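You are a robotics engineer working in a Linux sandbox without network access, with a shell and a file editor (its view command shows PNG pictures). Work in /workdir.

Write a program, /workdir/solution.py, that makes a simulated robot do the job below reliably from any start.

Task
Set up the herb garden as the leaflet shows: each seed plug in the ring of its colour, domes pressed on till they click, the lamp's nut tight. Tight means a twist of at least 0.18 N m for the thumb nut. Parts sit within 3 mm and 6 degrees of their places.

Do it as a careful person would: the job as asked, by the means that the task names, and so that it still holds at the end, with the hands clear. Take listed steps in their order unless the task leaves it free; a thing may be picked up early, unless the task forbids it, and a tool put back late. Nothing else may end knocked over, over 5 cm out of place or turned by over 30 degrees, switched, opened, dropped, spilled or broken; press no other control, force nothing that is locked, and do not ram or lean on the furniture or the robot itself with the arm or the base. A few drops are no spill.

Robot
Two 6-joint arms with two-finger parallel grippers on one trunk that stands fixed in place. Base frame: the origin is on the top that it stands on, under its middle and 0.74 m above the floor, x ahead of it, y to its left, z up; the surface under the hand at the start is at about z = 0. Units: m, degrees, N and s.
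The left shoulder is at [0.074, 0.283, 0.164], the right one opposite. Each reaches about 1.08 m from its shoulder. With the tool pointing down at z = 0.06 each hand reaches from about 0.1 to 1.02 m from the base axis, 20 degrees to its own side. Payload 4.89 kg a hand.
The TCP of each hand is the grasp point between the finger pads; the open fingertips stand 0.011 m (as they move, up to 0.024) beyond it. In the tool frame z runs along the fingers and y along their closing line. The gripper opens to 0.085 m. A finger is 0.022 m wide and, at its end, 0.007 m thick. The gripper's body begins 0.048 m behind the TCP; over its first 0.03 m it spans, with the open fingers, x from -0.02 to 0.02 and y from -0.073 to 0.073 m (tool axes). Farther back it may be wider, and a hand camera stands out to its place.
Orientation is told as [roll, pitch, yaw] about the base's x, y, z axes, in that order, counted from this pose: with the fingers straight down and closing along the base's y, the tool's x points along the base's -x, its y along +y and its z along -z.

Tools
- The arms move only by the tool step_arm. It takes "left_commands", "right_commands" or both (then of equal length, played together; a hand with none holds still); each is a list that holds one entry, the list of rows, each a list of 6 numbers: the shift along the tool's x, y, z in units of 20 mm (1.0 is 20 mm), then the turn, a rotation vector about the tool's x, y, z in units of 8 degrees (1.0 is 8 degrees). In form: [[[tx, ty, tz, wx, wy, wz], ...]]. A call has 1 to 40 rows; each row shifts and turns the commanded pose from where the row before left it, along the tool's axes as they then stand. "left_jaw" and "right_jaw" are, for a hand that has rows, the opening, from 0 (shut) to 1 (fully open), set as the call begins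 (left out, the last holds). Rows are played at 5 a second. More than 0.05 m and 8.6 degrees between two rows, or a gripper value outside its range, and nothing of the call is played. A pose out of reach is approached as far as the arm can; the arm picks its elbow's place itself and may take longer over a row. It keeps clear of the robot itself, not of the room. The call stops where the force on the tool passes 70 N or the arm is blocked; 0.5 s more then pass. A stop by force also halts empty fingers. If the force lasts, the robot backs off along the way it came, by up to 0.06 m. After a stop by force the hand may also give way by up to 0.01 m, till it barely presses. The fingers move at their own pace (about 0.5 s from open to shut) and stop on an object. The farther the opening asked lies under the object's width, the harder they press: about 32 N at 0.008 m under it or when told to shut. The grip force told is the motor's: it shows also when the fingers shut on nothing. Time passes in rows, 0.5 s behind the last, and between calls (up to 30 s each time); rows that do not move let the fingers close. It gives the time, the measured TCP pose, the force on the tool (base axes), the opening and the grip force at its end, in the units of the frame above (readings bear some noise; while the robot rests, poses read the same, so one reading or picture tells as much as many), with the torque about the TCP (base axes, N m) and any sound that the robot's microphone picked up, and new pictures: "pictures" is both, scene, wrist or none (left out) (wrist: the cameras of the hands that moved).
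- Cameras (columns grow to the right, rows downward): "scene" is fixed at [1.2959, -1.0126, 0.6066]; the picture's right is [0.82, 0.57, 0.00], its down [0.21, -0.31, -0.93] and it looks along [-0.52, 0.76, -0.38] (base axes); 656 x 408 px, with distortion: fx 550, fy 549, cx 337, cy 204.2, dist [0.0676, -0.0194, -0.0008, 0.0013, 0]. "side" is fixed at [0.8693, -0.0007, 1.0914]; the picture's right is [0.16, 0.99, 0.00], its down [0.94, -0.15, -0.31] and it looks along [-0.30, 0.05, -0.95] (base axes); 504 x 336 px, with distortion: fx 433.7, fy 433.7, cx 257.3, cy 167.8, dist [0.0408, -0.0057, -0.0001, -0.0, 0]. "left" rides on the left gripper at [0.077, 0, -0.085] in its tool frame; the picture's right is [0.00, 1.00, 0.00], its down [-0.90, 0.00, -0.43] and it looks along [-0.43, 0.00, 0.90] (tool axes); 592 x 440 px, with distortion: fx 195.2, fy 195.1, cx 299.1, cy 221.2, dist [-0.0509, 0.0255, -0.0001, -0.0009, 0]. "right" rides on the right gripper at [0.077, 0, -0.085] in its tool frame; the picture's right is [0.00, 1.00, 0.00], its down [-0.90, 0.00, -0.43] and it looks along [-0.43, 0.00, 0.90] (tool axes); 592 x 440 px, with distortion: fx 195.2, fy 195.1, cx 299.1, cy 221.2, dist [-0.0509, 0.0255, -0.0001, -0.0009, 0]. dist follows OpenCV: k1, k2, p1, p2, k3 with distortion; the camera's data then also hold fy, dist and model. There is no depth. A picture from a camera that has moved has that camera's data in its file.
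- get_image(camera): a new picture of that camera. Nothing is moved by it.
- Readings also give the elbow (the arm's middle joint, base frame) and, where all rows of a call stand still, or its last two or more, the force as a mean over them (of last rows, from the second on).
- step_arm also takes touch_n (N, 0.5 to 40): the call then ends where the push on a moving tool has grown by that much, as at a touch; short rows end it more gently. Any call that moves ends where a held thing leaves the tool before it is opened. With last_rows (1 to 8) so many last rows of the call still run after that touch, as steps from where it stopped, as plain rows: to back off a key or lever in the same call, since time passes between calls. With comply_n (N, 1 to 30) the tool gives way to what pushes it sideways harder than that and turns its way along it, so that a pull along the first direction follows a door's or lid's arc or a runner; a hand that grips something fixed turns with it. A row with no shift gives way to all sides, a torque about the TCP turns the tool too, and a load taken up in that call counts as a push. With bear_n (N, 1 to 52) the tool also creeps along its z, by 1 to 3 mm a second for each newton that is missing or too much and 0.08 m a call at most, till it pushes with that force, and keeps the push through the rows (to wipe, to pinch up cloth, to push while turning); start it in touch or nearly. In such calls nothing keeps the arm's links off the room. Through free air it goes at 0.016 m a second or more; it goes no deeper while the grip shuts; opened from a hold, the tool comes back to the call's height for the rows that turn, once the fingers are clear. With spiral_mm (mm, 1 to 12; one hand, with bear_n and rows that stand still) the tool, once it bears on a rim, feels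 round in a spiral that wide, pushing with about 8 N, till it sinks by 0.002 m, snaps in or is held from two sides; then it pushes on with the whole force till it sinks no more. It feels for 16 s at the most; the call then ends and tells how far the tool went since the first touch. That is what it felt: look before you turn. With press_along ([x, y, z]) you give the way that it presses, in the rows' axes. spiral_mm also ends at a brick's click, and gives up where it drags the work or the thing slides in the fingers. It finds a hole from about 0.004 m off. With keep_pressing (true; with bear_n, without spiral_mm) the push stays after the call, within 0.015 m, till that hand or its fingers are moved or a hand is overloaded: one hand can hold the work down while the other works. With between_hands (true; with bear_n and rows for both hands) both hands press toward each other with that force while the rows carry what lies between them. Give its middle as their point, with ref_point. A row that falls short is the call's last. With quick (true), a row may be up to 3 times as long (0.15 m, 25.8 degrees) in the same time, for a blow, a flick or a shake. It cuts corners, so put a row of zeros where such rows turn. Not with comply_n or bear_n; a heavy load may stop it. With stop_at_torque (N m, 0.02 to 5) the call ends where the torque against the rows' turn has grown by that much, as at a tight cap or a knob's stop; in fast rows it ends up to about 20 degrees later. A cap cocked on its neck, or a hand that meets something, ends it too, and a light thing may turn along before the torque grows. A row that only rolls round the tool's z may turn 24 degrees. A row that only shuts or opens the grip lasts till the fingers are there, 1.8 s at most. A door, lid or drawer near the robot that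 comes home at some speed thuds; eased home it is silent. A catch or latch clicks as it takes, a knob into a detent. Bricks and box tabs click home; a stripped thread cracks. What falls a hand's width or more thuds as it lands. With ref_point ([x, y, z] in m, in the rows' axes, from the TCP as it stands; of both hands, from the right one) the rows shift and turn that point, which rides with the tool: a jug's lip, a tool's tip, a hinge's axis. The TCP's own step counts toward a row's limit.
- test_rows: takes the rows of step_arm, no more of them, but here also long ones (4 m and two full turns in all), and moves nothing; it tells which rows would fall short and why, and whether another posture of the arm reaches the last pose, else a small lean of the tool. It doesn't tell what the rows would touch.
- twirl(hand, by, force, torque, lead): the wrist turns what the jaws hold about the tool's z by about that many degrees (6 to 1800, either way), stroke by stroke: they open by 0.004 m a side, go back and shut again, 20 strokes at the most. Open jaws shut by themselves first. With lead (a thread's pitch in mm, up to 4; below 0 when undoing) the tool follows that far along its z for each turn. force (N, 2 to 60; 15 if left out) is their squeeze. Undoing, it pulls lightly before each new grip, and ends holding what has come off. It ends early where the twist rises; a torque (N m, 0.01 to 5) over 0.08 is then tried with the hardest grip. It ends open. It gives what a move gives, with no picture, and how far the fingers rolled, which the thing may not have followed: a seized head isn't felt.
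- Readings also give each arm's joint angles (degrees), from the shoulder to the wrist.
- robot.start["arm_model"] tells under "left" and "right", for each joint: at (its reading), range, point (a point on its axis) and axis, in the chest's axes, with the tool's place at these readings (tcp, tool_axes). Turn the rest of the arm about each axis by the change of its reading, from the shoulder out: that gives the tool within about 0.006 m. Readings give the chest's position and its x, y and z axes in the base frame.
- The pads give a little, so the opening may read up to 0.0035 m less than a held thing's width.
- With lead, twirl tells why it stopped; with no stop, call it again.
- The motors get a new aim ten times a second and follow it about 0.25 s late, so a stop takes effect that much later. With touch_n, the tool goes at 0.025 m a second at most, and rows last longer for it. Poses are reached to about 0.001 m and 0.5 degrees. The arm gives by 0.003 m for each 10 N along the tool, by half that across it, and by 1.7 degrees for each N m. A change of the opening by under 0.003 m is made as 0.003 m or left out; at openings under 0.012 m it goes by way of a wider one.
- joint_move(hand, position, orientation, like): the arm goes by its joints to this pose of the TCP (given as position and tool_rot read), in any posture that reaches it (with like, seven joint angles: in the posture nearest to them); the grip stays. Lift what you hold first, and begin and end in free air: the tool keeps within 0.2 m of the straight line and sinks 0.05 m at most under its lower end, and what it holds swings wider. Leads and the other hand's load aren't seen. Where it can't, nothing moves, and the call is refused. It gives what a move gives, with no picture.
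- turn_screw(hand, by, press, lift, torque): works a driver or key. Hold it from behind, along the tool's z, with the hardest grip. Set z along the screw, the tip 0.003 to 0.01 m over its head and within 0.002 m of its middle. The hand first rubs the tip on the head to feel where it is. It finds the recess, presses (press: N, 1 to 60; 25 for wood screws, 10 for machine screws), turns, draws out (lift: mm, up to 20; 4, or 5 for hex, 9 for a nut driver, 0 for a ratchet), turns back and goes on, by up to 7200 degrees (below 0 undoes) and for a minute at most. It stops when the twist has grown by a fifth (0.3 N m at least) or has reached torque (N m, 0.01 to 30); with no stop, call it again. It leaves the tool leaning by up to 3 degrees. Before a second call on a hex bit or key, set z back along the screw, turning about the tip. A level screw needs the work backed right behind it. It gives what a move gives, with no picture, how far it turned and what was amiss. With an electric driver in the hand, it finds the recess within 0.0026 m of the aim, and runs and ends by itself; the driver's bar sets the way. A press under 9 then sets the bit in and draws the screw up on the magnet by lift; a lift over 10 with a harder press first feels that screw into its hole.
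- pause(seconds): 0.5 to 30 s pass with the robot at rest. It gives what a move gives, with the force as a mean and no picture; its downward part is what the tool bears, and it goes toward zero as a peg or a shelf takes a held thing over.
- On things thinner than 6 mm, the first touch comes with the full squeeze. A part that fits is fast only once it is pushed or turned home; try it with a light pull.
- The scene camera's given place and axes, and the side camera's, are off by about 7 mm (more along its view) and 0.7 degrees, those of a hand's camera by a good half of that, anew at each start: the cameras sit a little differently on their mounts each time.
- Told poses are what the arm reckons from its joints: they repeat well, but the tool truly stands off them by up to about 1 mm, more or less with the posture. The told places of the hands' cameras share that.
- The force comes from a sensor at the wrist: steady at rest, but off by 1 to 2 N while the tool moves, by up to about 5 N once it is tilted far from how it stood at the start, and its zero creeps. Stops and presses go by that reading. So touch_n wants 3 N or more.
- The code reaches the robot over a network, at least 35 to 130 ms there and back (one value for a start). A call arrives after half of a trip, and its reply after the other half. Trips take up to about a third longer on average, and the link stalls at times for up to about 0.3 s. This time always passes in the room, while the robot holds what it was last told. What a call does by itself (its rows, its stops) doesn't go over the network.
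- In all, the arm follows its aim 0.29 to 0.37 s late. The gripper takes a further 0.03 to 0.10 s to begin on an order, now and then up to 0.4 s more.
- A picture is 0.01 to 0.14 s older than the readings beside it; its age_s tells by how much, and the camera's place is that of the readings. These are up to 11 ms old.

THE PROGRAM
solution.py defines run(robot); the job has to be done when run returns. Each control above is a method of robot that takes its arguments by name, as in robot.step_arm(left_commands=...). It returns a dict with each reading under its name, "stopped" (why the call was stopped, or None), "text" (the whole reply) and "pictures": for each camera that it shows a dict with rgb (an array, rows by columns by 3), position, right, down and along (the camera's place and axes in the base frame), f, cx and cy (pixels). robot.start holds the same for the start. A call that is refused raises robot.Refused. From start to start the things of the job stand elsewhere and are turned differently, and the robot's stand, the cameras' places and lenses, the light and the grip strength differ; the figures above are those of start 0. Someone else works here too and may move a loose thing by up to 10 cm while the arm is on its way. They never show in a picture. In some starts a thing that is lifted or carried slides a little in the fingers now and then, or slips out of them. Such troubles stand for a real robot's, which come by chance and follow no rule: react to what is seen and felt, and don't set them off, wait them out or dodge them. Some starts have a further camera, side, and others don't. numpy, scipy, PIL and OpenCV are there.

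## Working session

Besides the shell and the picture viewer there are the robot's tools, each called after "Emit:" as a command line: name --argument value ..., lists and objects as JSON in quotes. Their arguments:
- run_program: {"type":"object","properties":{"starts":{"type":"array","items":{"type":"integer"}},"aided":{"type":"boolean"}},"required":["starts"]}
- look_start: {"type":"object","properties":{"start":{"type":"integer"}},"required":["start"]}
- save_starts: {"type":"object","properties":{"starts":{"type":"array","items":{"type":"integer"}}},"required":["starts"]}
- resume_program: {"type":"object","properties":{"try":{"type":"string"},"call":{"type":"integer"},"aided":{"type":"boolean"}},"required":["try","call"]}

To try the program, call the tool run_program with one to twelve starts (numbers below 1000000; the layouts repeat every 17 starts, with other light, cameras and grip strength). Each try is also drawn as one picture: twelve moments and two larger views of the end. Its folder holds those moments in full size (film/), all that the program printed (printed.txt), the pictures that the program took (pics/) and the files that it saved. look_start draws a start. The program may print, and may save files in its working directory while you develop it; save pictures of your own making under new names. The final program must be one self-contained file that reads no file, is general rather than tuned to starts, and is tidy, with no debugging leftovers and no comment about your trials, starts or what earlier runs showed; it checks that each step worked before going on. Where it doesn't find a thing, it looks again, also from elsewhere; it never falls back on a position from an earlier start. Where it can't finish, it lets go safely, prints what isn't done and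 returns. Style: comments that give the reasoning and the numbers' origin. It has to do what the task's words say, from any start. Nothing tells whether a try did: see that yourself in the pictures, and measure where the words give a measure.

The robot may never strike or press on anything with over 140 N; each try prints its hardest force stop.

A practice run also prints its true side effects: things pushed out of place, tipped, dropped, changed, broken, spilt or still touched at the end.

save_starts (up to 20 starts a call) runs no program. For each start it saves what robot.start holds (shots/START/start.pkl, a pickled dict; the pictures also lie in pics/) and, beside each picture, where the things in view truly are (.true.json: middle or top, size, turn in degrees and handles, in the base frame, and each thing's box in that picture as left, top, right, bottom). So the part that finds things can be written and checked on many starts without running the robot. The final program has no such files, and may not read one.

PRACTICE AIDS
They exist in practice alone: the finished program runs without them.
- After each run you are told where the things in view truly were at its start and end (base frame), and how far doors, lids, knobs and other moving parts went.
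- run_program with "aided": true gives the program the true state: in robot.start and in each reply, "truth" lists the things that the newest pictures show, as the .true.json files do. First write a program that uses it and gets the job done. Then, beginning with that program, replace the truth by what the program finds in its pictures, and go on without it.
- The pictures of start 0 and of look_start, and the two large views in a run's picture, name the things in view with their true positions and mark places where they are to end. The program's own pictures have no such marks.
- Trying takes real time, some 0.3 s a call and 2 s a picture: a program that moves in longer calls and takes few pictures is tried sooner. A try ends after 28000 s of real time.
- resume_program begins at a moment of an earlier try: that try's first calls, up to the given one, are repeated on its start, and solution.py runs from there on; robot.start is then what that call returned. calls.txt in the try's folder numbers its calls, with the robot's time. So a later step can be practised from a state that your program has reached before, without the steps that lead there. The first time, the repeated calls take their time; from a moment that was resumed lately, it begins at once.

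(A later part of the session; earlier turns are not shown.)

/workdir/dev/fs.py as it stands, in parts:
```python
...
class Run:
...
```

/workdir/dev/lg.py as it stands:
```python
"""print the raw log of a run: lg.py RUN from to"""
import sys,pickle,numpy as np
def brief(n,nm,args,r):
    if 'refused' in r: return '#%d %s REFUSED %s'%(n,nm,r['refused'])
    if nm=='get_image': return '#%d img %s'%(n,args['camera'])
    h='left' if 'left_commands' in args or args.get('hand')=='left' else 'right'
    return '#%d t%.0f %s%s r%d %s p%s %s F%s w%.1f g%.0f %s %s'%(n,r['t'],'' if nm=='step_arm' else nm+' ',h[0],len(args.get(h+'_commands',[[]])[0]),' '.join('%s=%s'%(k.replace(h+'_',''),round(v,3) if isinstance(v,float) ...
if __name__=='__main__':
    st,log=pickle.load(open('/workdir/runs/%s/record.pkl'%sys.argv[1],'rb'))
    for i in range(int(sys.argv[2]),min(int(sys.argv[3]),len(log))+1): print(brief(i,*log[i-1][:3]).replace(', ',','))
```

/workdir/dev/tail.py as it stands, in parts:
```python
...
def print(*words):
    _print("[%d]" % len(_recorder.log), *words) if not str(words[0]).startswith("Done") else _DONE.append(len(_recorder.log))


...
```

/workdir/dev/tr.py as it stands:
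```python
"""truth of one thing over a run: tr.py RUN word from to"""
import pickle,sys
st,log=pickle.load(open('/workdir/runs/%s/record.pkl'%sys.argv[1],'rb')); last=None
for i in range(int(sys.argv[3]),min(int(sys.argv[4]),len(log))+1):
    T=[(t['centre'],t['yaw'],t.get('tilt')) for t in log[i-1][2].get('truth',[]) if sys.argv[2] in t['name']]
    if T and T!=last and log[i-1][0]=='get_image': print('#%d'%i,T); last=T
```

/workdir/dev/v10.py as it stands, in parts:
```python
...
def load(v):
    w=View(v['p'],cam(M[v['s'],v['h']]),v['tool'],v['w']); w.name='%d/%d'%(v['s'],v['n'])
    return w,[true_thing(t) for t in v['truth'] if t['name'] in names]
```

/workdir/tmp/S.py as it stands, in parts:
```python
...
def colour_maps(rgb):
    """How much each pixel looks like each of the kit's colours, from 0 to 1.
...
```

```bash
cd /workdir/dev; cat ../runs/015_start23/printed.txt; python3 lg.py 015_start23 112 140; python3 tr.py 015_start23 basil 100 140
```

```text
[134] The green plug has to be tried again: the green plug was not where it had been seen.
[159] The green plug has to be tried again: the green plug can't be taken as it lies.
[159] The green plug has to be tried again: the green plug can't be taken as it lies.
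[159] The green plug has to be tried again: the green plug can't be taken as it lies.
[159] Gave up: the green plug could not be fitted.
[172] Not done: green plug, purple plug, orange plug, green dome, purple dome, orange dome, post, lamp, thumb nut.
[172] calls 172 cpu 60 wall 582
[172] steps ended at [66, 83, 100, 117]
#112 t293 r r3  p[444.5,-97.6,155.3] [0.3,-2.0,27.9] F[0.4,-0.5,0.1] w52.1 g37  
#113 t298 r r23 touch_n=4 p[444.7,-97.2,110.0] [0.3,-2.0,27.9] F[0.3,-0.4,1.1] w52.1 g37 stopped in row 21 (right hand): the force on the tool change 
#114 t299 r r3 bear_n=6.1 p[444.7,-97.1,109.8] [0.1,-2.0,27.8] F[-1.5,-0.4,7.6] w52.1 g36  
#115 t301 r r3 jaw=0.731 p[444.7,-97.1,109.8] [0.0,-2.0,27.8] F[0.4,-0.5,0.6] w62.4 g0  
#116 t303 r r6 jaw=0.734 p[443.4,-97.7,151.8] [0.0,-0.2,27.8] F[0.4,-0.6,-0.2] w62.4 g0  
#117 img right
#118 t312 r r26  p[348.0,-448.4,378.9] [-0.2,-0.4,0.1] F[0.3,-0.5,0.0] w62.4 g0  
#119 t318 l r25 jaw=0.532 p[690.0,288.1,156.6] [0.6,0.1,-0.1] F[-0.3,0.6,0.3] w45.1 g0  
#120 img left
#121 t320 l r8  p[611.4,289.7,103.6] [0.3,-0.7,-0.6] F[-0.2,0.6,0.4] w45.1 g0  
#122 img left
#123 t323 l r11 jaw=1.0 p[652.0,249.2,239.5] [0.2,-0.3,-0.1] F[-0.3,0.4,-0.2] w85.2 g0  
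#124 img left
#125 t326 l r7 jaw=1.0 p[653.0,329.9,240.1] [0.1,-0.3,-0.1] F[-0.2,0.1,0.1] w85.2 g0  
#126 img left
#127 t328 l r8 jaw=1.0 p[572.6,389.9,240.0] [0.1,0.1,-0.1] F[0.1,0.3,-0.4] w85.2 g0  
#128 img left
#129 t331 l r10 jaw=1.0 p[572.3,190.0,239.6] [0.2,0.1,-0.1] F[-0.2,0.9,-0.1] w85.2 g0  
#130 img left
#131 t334 l r10 jaw=1.0 p[731.8,189.4,238.9] [0.2,0.2,-0.1] F[-0.4,0.5,-0.2] w85.2 g0  
#132 img left
#133 t338 l r12 jaw=1.0 p[732.7,389.9,240.1] [0.1,0.1,-0.1] F[0.0,-0.1,-0.2] w85.2 g0  
#134 img left
#135 t343 l r22  p[349.8,424.8,380.4] [0.1,0.1,-0.1] F[0.0,0.5,-0.1] w85.2 g0  
#136 t350 r r29 jaw=0.734 p[586.6,-24.3,167.5] [-0.2,-0.4,0.1] F[0.2,-0.3,-0.1] w62.4 g0  
#137 img right
#138 t352 r r7 jaw=0.734 p[663.3,-24.3,167.5] [-0.3,-0.2,0.1] F[-0.2,-0.4,-0.1] w62.4 g0  
#139 img right
#140 t357 r r21 jaw=0.734 p[587.0,53.0,167.1] [-0.2,0.1,90.1] F[0.2,-1.0,-0.3] w62.4 g0  
#100 [([0.612, 0.289, 0.04], 90.0, 0)]
#122 [([0.616, 0.292, 0.022], 35.0, 84)]
```

```bash
cd /workdir/dev; ls ../runs/015_start23 ../runs/015_start23/pics | head -80; python3 - <<'E'
import pickle
st,log=pickle.load(open('/workdir/runs/015_start23/record.pkl','rb'))
for n in (119,120,121,122):
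    print(n,[ (t) for t in log[n-1][2].get('truth',[]) if 'basil' in t['name']])
print(log[120][2]['text'])
E
cat rp.py | head -60
```

```text
../runs/015_start23:
calls.txt
film
film.png
fits.pkl
pics
printed.txt
record.pkl
solution.py

../runs/015_start23/pics:
000_left.json
000_left.png
000_right.json
000_right.png
000_scene.json
000_scene.png
000_side.json
000_side.png
003_right.json
003_right.png
007_right.json
007_right.png
009_right.json
009_right.png
012_right.json
012_right.png
015_right.json
015_right.png
017_right.json
017_right.png
022_left.json
022_left.png
024_left.json
024_left.png
027_left.json
027_left.png
029_left.json
029_left.png
034_right.json
034_right.png
037_right.json
037_right.png
039_right.json
039_right.png
043_left.json
043_left.png
046_left.json
046_left.png
050_right.json
050_right.png
063_right.json
063_right.png
066_right.json
066_right.png
068_right.json
068_right.png
074_right.json
074_right.png
077_right.json
077_right.png
086_right.json
086_right.png
089_right.json
089_right.png
091_right.json
091_right.png
097_right.json
097_right.png
099_right.json
099_right.png
106_right.json
106_right.png
109_right.json
109_right.png
111_right.json
111_right.png
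117_right.json
117_right.png
119_right.json
119 [{'name': 'basil seed plug', 'centre': [0.612, 0.289, 0.04], 'size': [0.035, 0.035, 0.07], 'yaw': 90.0, 'tilt': 0, 'foot_top_z': [0.005, 0.075]}]
120 [{'name': 'basil seed plug', 'centre': [0.612, 0.289, 0.04], 'size': [0.035, 0.035, 0.07], 'yaw': 90.0, 'tilt': 0, 'foot_top_z': [0.005, 0.075]}]
121 [{'name': 'basil seed plug', 'centre': [0.616, 0.292, 0.022], 'size': [0.035, 0.035, 0.07], 'yaw': 35.0, 'tilt': 84, 'foot_top_z': [-0.007, 0.051]}]
122 [{'name': 'basil seed plug', 'centre': [0.616, 0.292, 0.022], 'size': [0.035, 0.035, 0.07], 'yaw': 35.0, 'tilt': 84, 'foot_top_z': [-0.007, 0.051]}]
t: 320.2
left_position: [0.6114, 0.2897, 0.1036]
left_tool_rot: [0.3, -0.7, -0.6]
left_ft_force: [-0.2, 0.6, 0.4]
left_moment: [-0.09, -0.03, 0.0]
left_width: 0.0451
left_finger_force: 0.1
left_joint angles: [-0.2, 17.4, 0.0, 107.6, 125.7, 90.3, -0.8]
left_elbow: [0.187, 0.4139, 0.5699]
right_position: [0.3481, -0.4484, 0.3789]
right_tool_rot: [-0.2, -0.4, 0.1]
right_ft_force: [0.4, 0.1, 0.2]
right_moment: [-0.01, 0.06, 0.0]
right_width: 0.0624
right_finger_force: 0.0
right_joint angles: [-33.3, -32.1, 0.0, 107.9, 76.3, 89.9, -33.4]
right_elbow: [-0.1251, -0.2901, 0.5241]
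left joints allow a turn about the tool's z of: [170.0, -170.0]
chest position: [0.0, -0.0001, 0.1639]
chest axes: [[1.0, 0.0, 0.0], [0.0, 1.0, 0.0], [0.0, 0.0, 1.0]]
"""Replay a recorded try offline.  python3 rp.py RUN [-v] ; module use: replay(RUN, hook)"""
from t0 import *
import os, traceback
names={'herb tank':TANK,'planting deck':DECK,'lamp post':POST,'grow lamp':LAMP,'net basket':BASKET,'basil seed plug':PLUGS['green'],'chive seed plug':PLUGS['purple'],'catnip seed plug':PLUGS['orange'],'clear dome':DOME,'thumb nut':NUT,'herb garden leaflet':LEAFLET}
class End(BaseException): pass
class Replay:
    class Refused(Exception): pass
    def __init__(s,run,upto=None):
        s.dir='/workdir/runs/'+run; s.start,s.log=pickle.load(open(s.dir+'/record.pkl','rb')); s.n=0; s.upto=upto or len(s.log); s.truth=s.start.get('truth',[]); s.verbose=False
        files=[f for f in sorted(glob.glob(s.dir+'/pics/*.png'),key=lambda f:int(os.path.basename(f).split('_')[0])) if not os.path.basename(f).startswith('000')]; s.files=dict(zip([i+1 for i,l in enumerate(s.log) if l[2].get('pictures')],files))
    def __getattr__(s,name):
        def call(**a):
            if s.n>=s.upto: raise End('end of record')
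            if name=='get_image':
                while s.log[s.n][0]!='get_image' and s.n<s.upto-1: s.n+=1; s.catch_up()
            elif s.log[s.n][0]=='get_image' and s.n: # an extra move that the record lacks
                k=s.n
                while s.log[k][0]=='get_image': k-=1
                return s.log[k][2]
            nm,args,r,_=s.log[s.n]; s.n+=1
            if 'refused' in r: raise s.Refused(r['refused'])
            r=dict(r); r['pictures']={c:dict(p,rgb=cv2.imread(s.files[s.n])[:,:,::-1].copy()) for c,p in r['pictures'].items()}
            if r.get('truth'): s.truth=r['truth']
            if s.verbose and nm!='get_image': print('   ',brief(s.n,nm,args,r))
            return r
        return call
    def catch_up(s):
        r=s.log[s.n-1][2]
        for a in s.arms:
            if a.side+'_position' in r: a.read(r)
def brief(n,nm,args,r):
    h='left' if 'left_commands' in args or args.get('hand')=='left' else 'right'
    return '#%d t=%.0f %s %s rows %d %s -> p %s rot %s F %s w %.1f g %.0f %s %s'%(n,r['t'],nm[:5],h[0],len(args.get(h+'_commands',[[]])[0]),{k:(round(v,3) if isinstance(v,float) else v) for k,v in args.items() if 'commands' not in k and k!='press_along'},np.round(np.array(r[h+'_position'])*1000,1).tolist(),r[h+'_tool_rot'],r[h+'_ft_force'],r[h+'_width']*1000,r[h+'_finger_force'],(r['stopped'] or '')[:75],[l for l in r['text'].split('\n') if l.startswith(('heard','fingers rolled')) or 'leant' in l] or '')
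def vs_truth(t,truth):
    c=[x for x in truth if names.get(x['name']) is t.kind]
    if not c: return ''
    lo,hi=t.points.min(0),t.points.max(0); x=min(c,key=lambda x:np.linalg.norm(np.array(x['centre'])-t.middle))
    return ' err %s true yaw %.0f tilt %s'%(np.round((t.middle-x['centre'])*1000,1).tolist(),x['yaw'],x.get('tilt',''))
FITS=[]
def replay(run,upto=None,verbose=True,quiet_search=True):
    R=Replay(run,upto); R.verbose=verbose; fit0,search0,look0,init0=S.fit,S.search,S.Arm.look,S.Arm.__init__; depth=[0]; R.arms=[]; R.views={}
    def fit(things,views,others,doubt,*a,**k):
        before=[replace(t) for t in things]; sure=fit0(things,views,others,doubt,*a,**k)
        if not depth[0]:
            who=sys._getframe(1).f_code.co_name
            FITS.append(dict(who=who,n=R.n,before=before,after=[replace(t) for t in things],views=list(views),others=[replace(t) for t in others],doubt=doubt,a=a,k=k,sure=sure,truth=R.truth))
            if verbose and (who!='forget_moved' or sure<.55): print('  fit[%d] %s v%s %.2f %s moved %s%s%s'%(len(FITS)-1,who,[v.n for v in views],sure,desc(things[0]),np.round((things[0].middle-before[0].middle)*1000,1).tolist(),vs_truth(things[0],R.truth),' mount %s'%mdesc(k['camera']) if k.get('camera') else ''))
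        return sure
    def search(kind,view,*a,**k):
        depth[0]+=1; res=search0(kind,view,*a,**k); depth[0]-=1
        if verbose and res: print('  search v%d'%view.n,[desc(t) for t in res[:4]])
        return res
    def look(self): v=look0(self); v.n=R.n; v.opening_=self.opening; R.views[R.n]=v; return v
    def init(self,*a): init0(self,*a); R.arms.append(self)
    S.fit,S.search,S.Arm.look,S.Arm.__init__=fit,search,look,init
    g0=S.Gardener.__init__
    def ginit(self,r): g0(self,r); R.g=self
    S.Gardener.__init__=ginit
    try: S.run(R)
    except End as e: print(e)
```

```bash
cd /workdir/dev; python3 - <<'E'
from fs import *
r=Run('015_start23')
ims=[cv2.resize(cv2.imread(r.R.files[n]),None,fx=1.5,fy=1.5,interpolation=cv2.INTER_CUBIC) for n in (120,122,124,126)]
cv2.imwrite('../tmp/a.png',np.vstack([np.hstack(ims[:2]),np.hstack(ims[2:])]))
E
python3 fs.py 015_start23 118 160; python3 tr.py 015_start17 basil 100 140;  python3 lg.py 015_start17 117 126
```

```text
#118 t312 r r26  p[348.0,-448.4,378.9] [-0.2,-0.4,0.1] F[0.3,-0.5,0.0] w62.4 g0  
#119 t318 l r25 jaw=0.532 p[690.0,288.1,156.6] [0.6,0.1,-0.1] F[-0.3,0.6,0.3] w45.1 g0  
     fit[290] measure v[120] 1.00 green plug (613.0 290.2 3.9) yaw -0.3 tilt 0.7 moved [-1.2, 0.6, -1.1] err [0.6, 0.9, -1.1] true yaw 90 tilt 0
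#121 t320 l r8  p[611.4,289.7,103.6] [0.3,-0.7,-0.6] F[-0.2,0.6,0.4] w45.1 g0  
     fit[292] forget_moved v[122] 0.25 green plug (613.1 294.1 4.3) yaw -0.1 tilt 1.0 moved [0.2, 3.6, 0.5] err [-3.2, 1.6, 17.3] true yaw 35 tilt 84
#123 t323 l r11 jaw=1.0 p[652.0,249.2,239.5] [0.2,-0.3,-0.1] F[-0.3,0.4,-0.2] w85.2 g0  
#125 t326 l r7 jaw=1.0 p[653.0,329.9,240.1] [0.1,-0.3,-0.1] F[-0.2,0.1,0.1] w85.2 g0  
#127 t328 l r8 jaw=1.0 p[572.6,389.9,240.0] [0.1,0.1,-0.1] F[0.1,0.3,-0.4] w85.2 g0  
#129 t331 l r10 jaw=1.0 p[572.3,190.0,239.6] [0.2,0.1,-0.1] F[-0.2,0.9,-0.1] w85.2 g0  
#131 t334 l r10 jaw=1.0 p[731.8,189.4,238.9] [0.2,0.2,-0.1] F[-0.4,0.5,-0.2] w85.2 g0  
#133 t338 l r12 jaw=1.0 p[732.7,389.9,240.1] [0.1,0.1,-0.1] F[0.0,-0.1,-0.2] w85.2 g0  
#135 t343 l r22  p[349.8,424.8,380.4] [0.1,0.1,-0.1] F[0.0,0.5,-0.1] w85.2 g0  
#136 t350 r r29 jaw=0.734 p[586.6,-24.3,167.5] [-0.2,-0.4,0.1] F[0.2,-0.3,-0.1] w62.4 g0  
     fit[322] sits v[137] 0.16 green plug (585.9 -23.1 48.0) yaw -152.3 tilt 0.0 moved [0.1, 0.5, -0.0] err [-30.1, -315.0, 61.0] true yaw 35 tilt 84
#138 t352 r r7 jaw=0.734 p[663.3,-24.3,167.5] [-0.3,-0.2,0.1] F[-0.2,-0.4,-0.1] w62.4 g0  
     fit[323] sits v[139] 0.00 green plug (585.8 -23.5 48.0) yaw -152.3 tilt 0.0 moved [0.0, 0.0, 0.0] err [-30.2, -315.5, 61.0] true yaw 35 tilt 84
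#140 t357 r r21 jaw=0.734 p[587.0,53.0,167.1] [-0.2,0.1,90.1] F[0.2,-1.0,-0.3] w62.4 g0  
     fit[324] sits v[141] 0.04 green plug (585.8 -23.5 48.0) yaw -152.3 tilt 0.0 moved [0.0, 0.0, 0.0] err [-30.2, -315.5, 61.0] true yaw 35 tilt 84
#142 t364 r r31  p[348.4,-449.4,380.7] [-0.2,0.0,0.1] F[0.5,-0.3,0.2] w62.4 g0  
#143 t369 l r18 jaw=1.0 p[550.4,300.1,240.3] [0.1,0.1,-0.1] F[-0.1,0.0,0.3] w85.2 g0  
#145 t372 l r10 jaw=1.0 p[699.9,299.4,240.7] [0.1,0.1,-0.1] F[-0.3,0.6,-0.2] w85.2 g0  
     fit[334] take_stock v[144, 146] 0.80 green plug (600.4 323.8 19.0) yaw 27.1 tilt 83.2 moved [0.1, -0.3, 1.5] err [0.2, 0.9, 1.1] true yaw 35 tilt 84
#147 t378 l r22  p[350.3,425.0,379.8] [0.1,0.1,-0.1] F[-0.1,0.0,-0.2] w85.2 g0  
#148 t383 r r22  p[400.0,-180.0,420.0] [0.3,0.1,89.9] F[0.0,-0.7,-0.1] w62.4 g0  
     fit[335] find_leaflet v[149] 0.78 leaflet (329.2 8.9 0.0) yaw 90.0 tilt 0.0 moved [-2.7, 1.0, 0.0] err [-4.3, -1.2, -1.0] true yaw 90 tilt 0
#150 t388 r r19 jaw=0.588 p[154.0,9.6,310.1] [-30.2,0.2,89.7] F[0.8,-0.7,-0.2] w50.4 g0  
#151 t392 r r16 touch_n=4 p[191.6,9.0,245.2] [-30.2,0.2,89.7] F[0.5,-0.4,0.0] w50.4 g0  
#152 t394 r r4 jaw=0.0 p[191.5,9.0,245.3] [-30.2,0.2,89.8] F[-0.2,0.0,0.0] w2.9 g32  
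#153 t396 r r5  p[191.0,9.4,266.1] [-29.9,0.2,89.7] F[1.5,-0.3,-3.2] w2.9 g32  
#154 t397 r r4  p[191.9,-19.7,265.4] [-29.9,0.2,89.7] F[0.5,-0.1,-3.4] w2.9 g33  
#155 t399 r r7  p[191.4,-19.9,245.7] [-30.1,0.2,89.7] F[0.5,-0.4,-1.9] w2.9 g33  
#156 t401 r r3 jaw=0.588 p[191.9,-19.7,245.8] [-30.0,0.2,89.7] F[0.9,-0.5,-0.6] w50.4 g0  
#157 t403 r r4  p[154.0,-20.0,310.7] [-30.1,0.2,89.7] F[1.1,-0.9,-0.9] w50.4 g0  
#158 t407 r r18  p[399.9,-179.6,420.4] [0.1,0.0,89.7] F[0.1,-0.5,-0.6] w50.4 g0  
     fit[336] find_leaflet v[159] 0.77 leaflet (327.6 -18.0 0.0) yaw 89.8 tilt 0.0 moved [-2.3, 2.1, 0.0] err [-3.9, 1.2, -1.0] true yaw 90 tilt 0
#160 t410 r r5  p[399.9,-179.6,420.3] [0.1,0.0,89.7] F[0.1,-0.5,-0.5] w50.4 g0  
#100 [([0.636, 0.336, 0.04], 89.0, 0)]
#125 [([0.63, 0.341, 0.022], 55.0, 84)]
#117 t299 r r3 bear_n=5.7 p[595.7,-71.0,110.1] [0.1,-1.8,21.9] F[-1.5,-0.6,7.0] w50.4 g33  
#118 t301 r r3 jaw=0.711 p[595.6,-71.0,110.2] [0.1,-1.8,21.9] F[0.0,0.0,0.3] w60.4 g0  
#119 t303 r r6 jaw=0.711 p[596.2,-71.1,151.0] [0.0,0.1,21.5] F[-0.1,0.1,-0.5] w60.4 g0  
#120 img right
#121 t312 r r28  p[348.6,-424.3,380.5] [0.0,-0.2,-0.1] F[-0.2,0.4,-0.1] w60.4 g0  
#122 t318 l r25 jaw=0.532 p[714.8,334.1,157.1] [0.3,-0.1,0.0] F[0.2,-0.1,0.2] w45.2 g0  
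#123 img left
#124 t320 l r8  p[636.7,335.7,104.0] [0.3,-0.1,0.0] F[0.5,0.1,0.6] w45.2 g0  
#125 img left
#126 t323 l r11 jaw=1.0 p[677.1,296.2,240.4] [-0.3,0.1,0.0] F[0.2,0.3,0.0] w85.2 g0  
```

View /workdir/tmp/a.png

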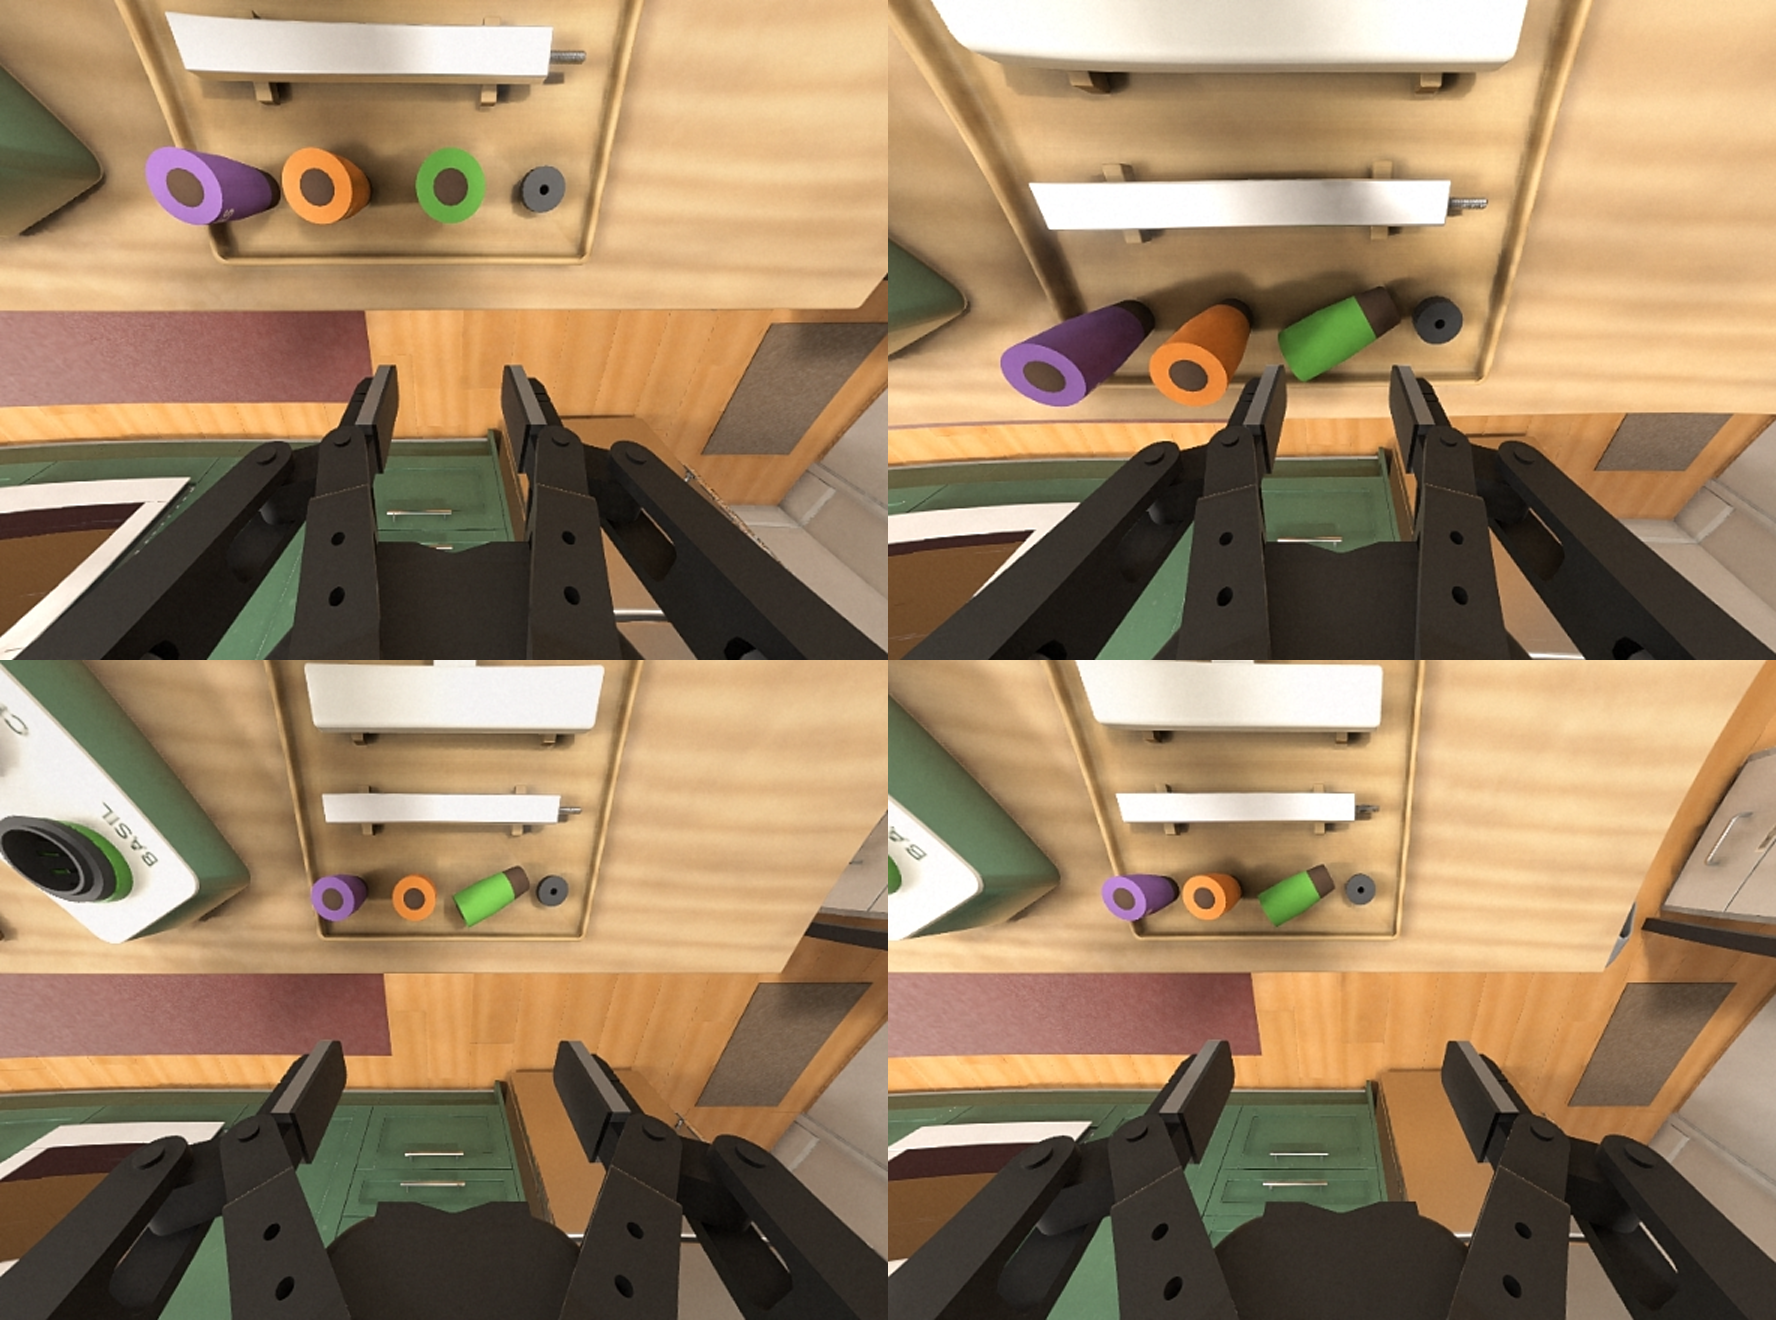

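```bash
cd /workdir/dev; cat ../runs/015_start24/printed.txt; python3 fs.py 015_start24 30 52 | cut -c1-170; python3 - <<'E'
from fs import *
r=Run('015_start24')
ns=[n for n in r.R.files if 38<n<60][:4]
print(ns)
ims=[]
for n in ns[:3]:
    im=cv2.imread(r.R.files[n]); m=colour_maps(im[:,:,::-1])['orange']
    ims.append(np.vstack([im,cv2.cvtColor((m*255).astype(np.uint8),cv2.COLOR_GRAY2BGR)]))
cv2.imwrite('../tmp/a.png',np.hstack(ims))
E
```

```text
[124] The purple basket has to be tried again: the basket was not where it had been seen.
[279] The orange plug has to be tried again: no orange plug was found.
[362] The orange plug has to be tried again: the orange plug was not where it had been seen.
[398] The orange plug has to be tried again: the orange plug was not where it had been seen.
[434] The orange plug has to be tried again: the orange plug was not where it had been seen.
[434] Gave up: the orange plug could not be fitted.
[449] Not done: orange plug, green dome, purple dome, orange dome, post, lamp, thumb nut.
[449] calls 449 cpu 130 wall 1318
[449] steps ended at [91, 108, 141, 158, 176, 194]
#30 t88 r r16  p[350.5,-349.8,380.2] [0.1,-0.2,-0.1] F[0.2,-0.1,-0.2] w85.1 g0  
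#31 t93 l r20 jaw=1.0 p[520.2,180.4,240.1] [0.0,0.1,-0.1] F[0.3,0.8,-0.4] w85.1 g0  
     fit[22] take_stock v[27, 29, 32] 0.02 lamp (633.0 -209.6 4.4) yaw 88.7 tilt 0.5 moved [-0.2, 0.2, -0.1] err [218.9, -405.3, -1.1] true yaw 84 tilt 0
     fit[23] take_stock v[27, 29, 32] 0.00 lamp (751.8 -295.9 5.0) yaw -89.8 tilt 0.2 moved [0.2, 0.4, -0.3] err [275.9, -491.0, -0.6] true yaw 84 tilt 0
     fit[24] take_stock v[27, 29, 32] 0.13 post (722.6 -228.0 7.2) yaw -84.6 tilt 90.4 moved [0.8, -9.4, -5.1] err [64.6, -423.6, -15.5] true yaw 174 tilt 90
#33 t97 l r8 jaw=1.0 p[539.9,290.9,239.7] [0.0,0.1,-0.1] F[0.4,0.3,-0.1] w85.1 g0  
     fit[25] take_stock v[32, 34] 0.76 green plug (618.7 210.5 4.1) yaw -1.5 tilt 0.5 moved [-0.5, 0.6, 1.9] err [0.5, -1.3, -0.9] true yaw 84 tilt 0
     fit[26] take_stock v[32, 34] 0.93 purple plug (603.6 76.3 4.2) yaw 0.5 tilt 0.1 moved [-0.0, 0.4, 0.5] err [-0.4, -0.8, -0.8] true yaw 84 tilt 0
     fit[27] take_stock v[32, 34] 0.93 purple plug (603.7 76.1 4.0) yaw 0.3 tilt 0.1 moved [-0.4, 1.1, 1.2] err [-0.3, -0.9, -1.0] true yaw 84 tilt 0
     fit[28] take_stock v[32, 34] 0.95 nut (624.5 275.7 3.9) yaw -0.1 tilt 0.0 moved [0.5, -0.1, -0.7] err [-0.5, -0.3, -1.1] true yaw 84 tilt 0
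#35 t101 l r8 jaw=1.0 p[449.9,230.2,239.8] [0.0,0.0,-0.1] F[0.6,1.0,-0.8] w85.1 g0  
#37 t106 l r11 jaw=1.0 p[619.8,249.9,240.0] [0.0,0.1,-0.1] F[0.0,0.6,-0.5] w85.1 g0  
     fit[34] take_stock v[34, 36, 38] 0.93 lamp (413.7 197.6 3.2) yaw 83.9 tilt 0.3 moved [-0.9, -0.5, -2.2] err [-0.4, -0.7, -2.5] true yaw 84 tilt 0
     fit[35] take_stock v[34, 36, 38] 0.89 post (532.1 71.4 22.7) yaw 173.9 tilt 90.3 moved [-0.0, 0.0, 3.6] err [-0.9, -0.7, 0.2] true yaw 174 tilt 90
     fit[36] take_stock v[34, 36, 38] 0.79 post (553.7 275.3 21.8) yaw -6.0 tilt 89.8 moved [-0.1, 0.1, 3.8] err [-3.2, -22.6, 0.2] true yaw 174 tilt 90
#39 t112 l r21  p[350.1,449.9,379.9] [0.0,0.0,-0.1] F[1.2,1.0,-0.8] w85.1 g0  
#40 t117 r r19 jaw=1.0 p[620.5,-400.9,239.9] [0.1,-0.2,-0.1] F[0.1,-0.2,0.2] w85.1 g0  
#42 t120 r r11 jaw=1.0 p[450.3,-380.6,240.2] [0.1,-0.2,-0.1] F[0.4,-0.5,0.0] w85.1 g0  
#44 t127 r r27  p[400.7,-179.5,420.3] [0.0,0.0,89.9] F[-0.5,-0.2,-0.5] w85.1 g0  
     fit[50] find_leaflet v[45] 0.88 leaflet (303.6 -29.9 0.0) yaw 88.4 tilt 0.0 moved [-2.2, 2.2, 0.0] err [-0.9, 1.8, -1.0] true yaw 89 tilt 0
#46 t130 l r7  p[350.1,375.8,379.7] [0.0,0.0,-0.1] F[0.4,1.3,-0.7] w85.1 g0  
#47 t135 r r19 jaw=0.588 p[128.8,-24.4,310.7] [-29.9,0.1,88.2] F[-0.4,-0.2,-0.8] w49.9 g0  
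#48 t139 r r16 touch_n=4 p[166.1,-25.5,245.8] [-29.9,0.1,88.3] F[-0.2,0.6,-0.9] w49.9 g0  
#49 t141 r r4 jaw=0.0 p[166.2,-25.6,245.3] [-29.9,0.2,88.3] F[0.0,0.4,-0.9] w2.8 g31  
#50 t143 r r5  p[166.1,-25.7,266.2] [-30.1,0.1,88.2] F[0.1,0.8,-3.9] w2.8 g31  
#51 t145 r r5  p[168.8,20.6,266.5] [-30.0,-0.2,89.7] F[-0.2,-0.1,-3.1] w2.8 g31  
#52 t147 r r7  p[168.1,20.5,246.0] [-30.1,0.0,89.7] F[-0.1,0.3,-3.0] w2.8 g31  
[41, 43, 45, 56]
```

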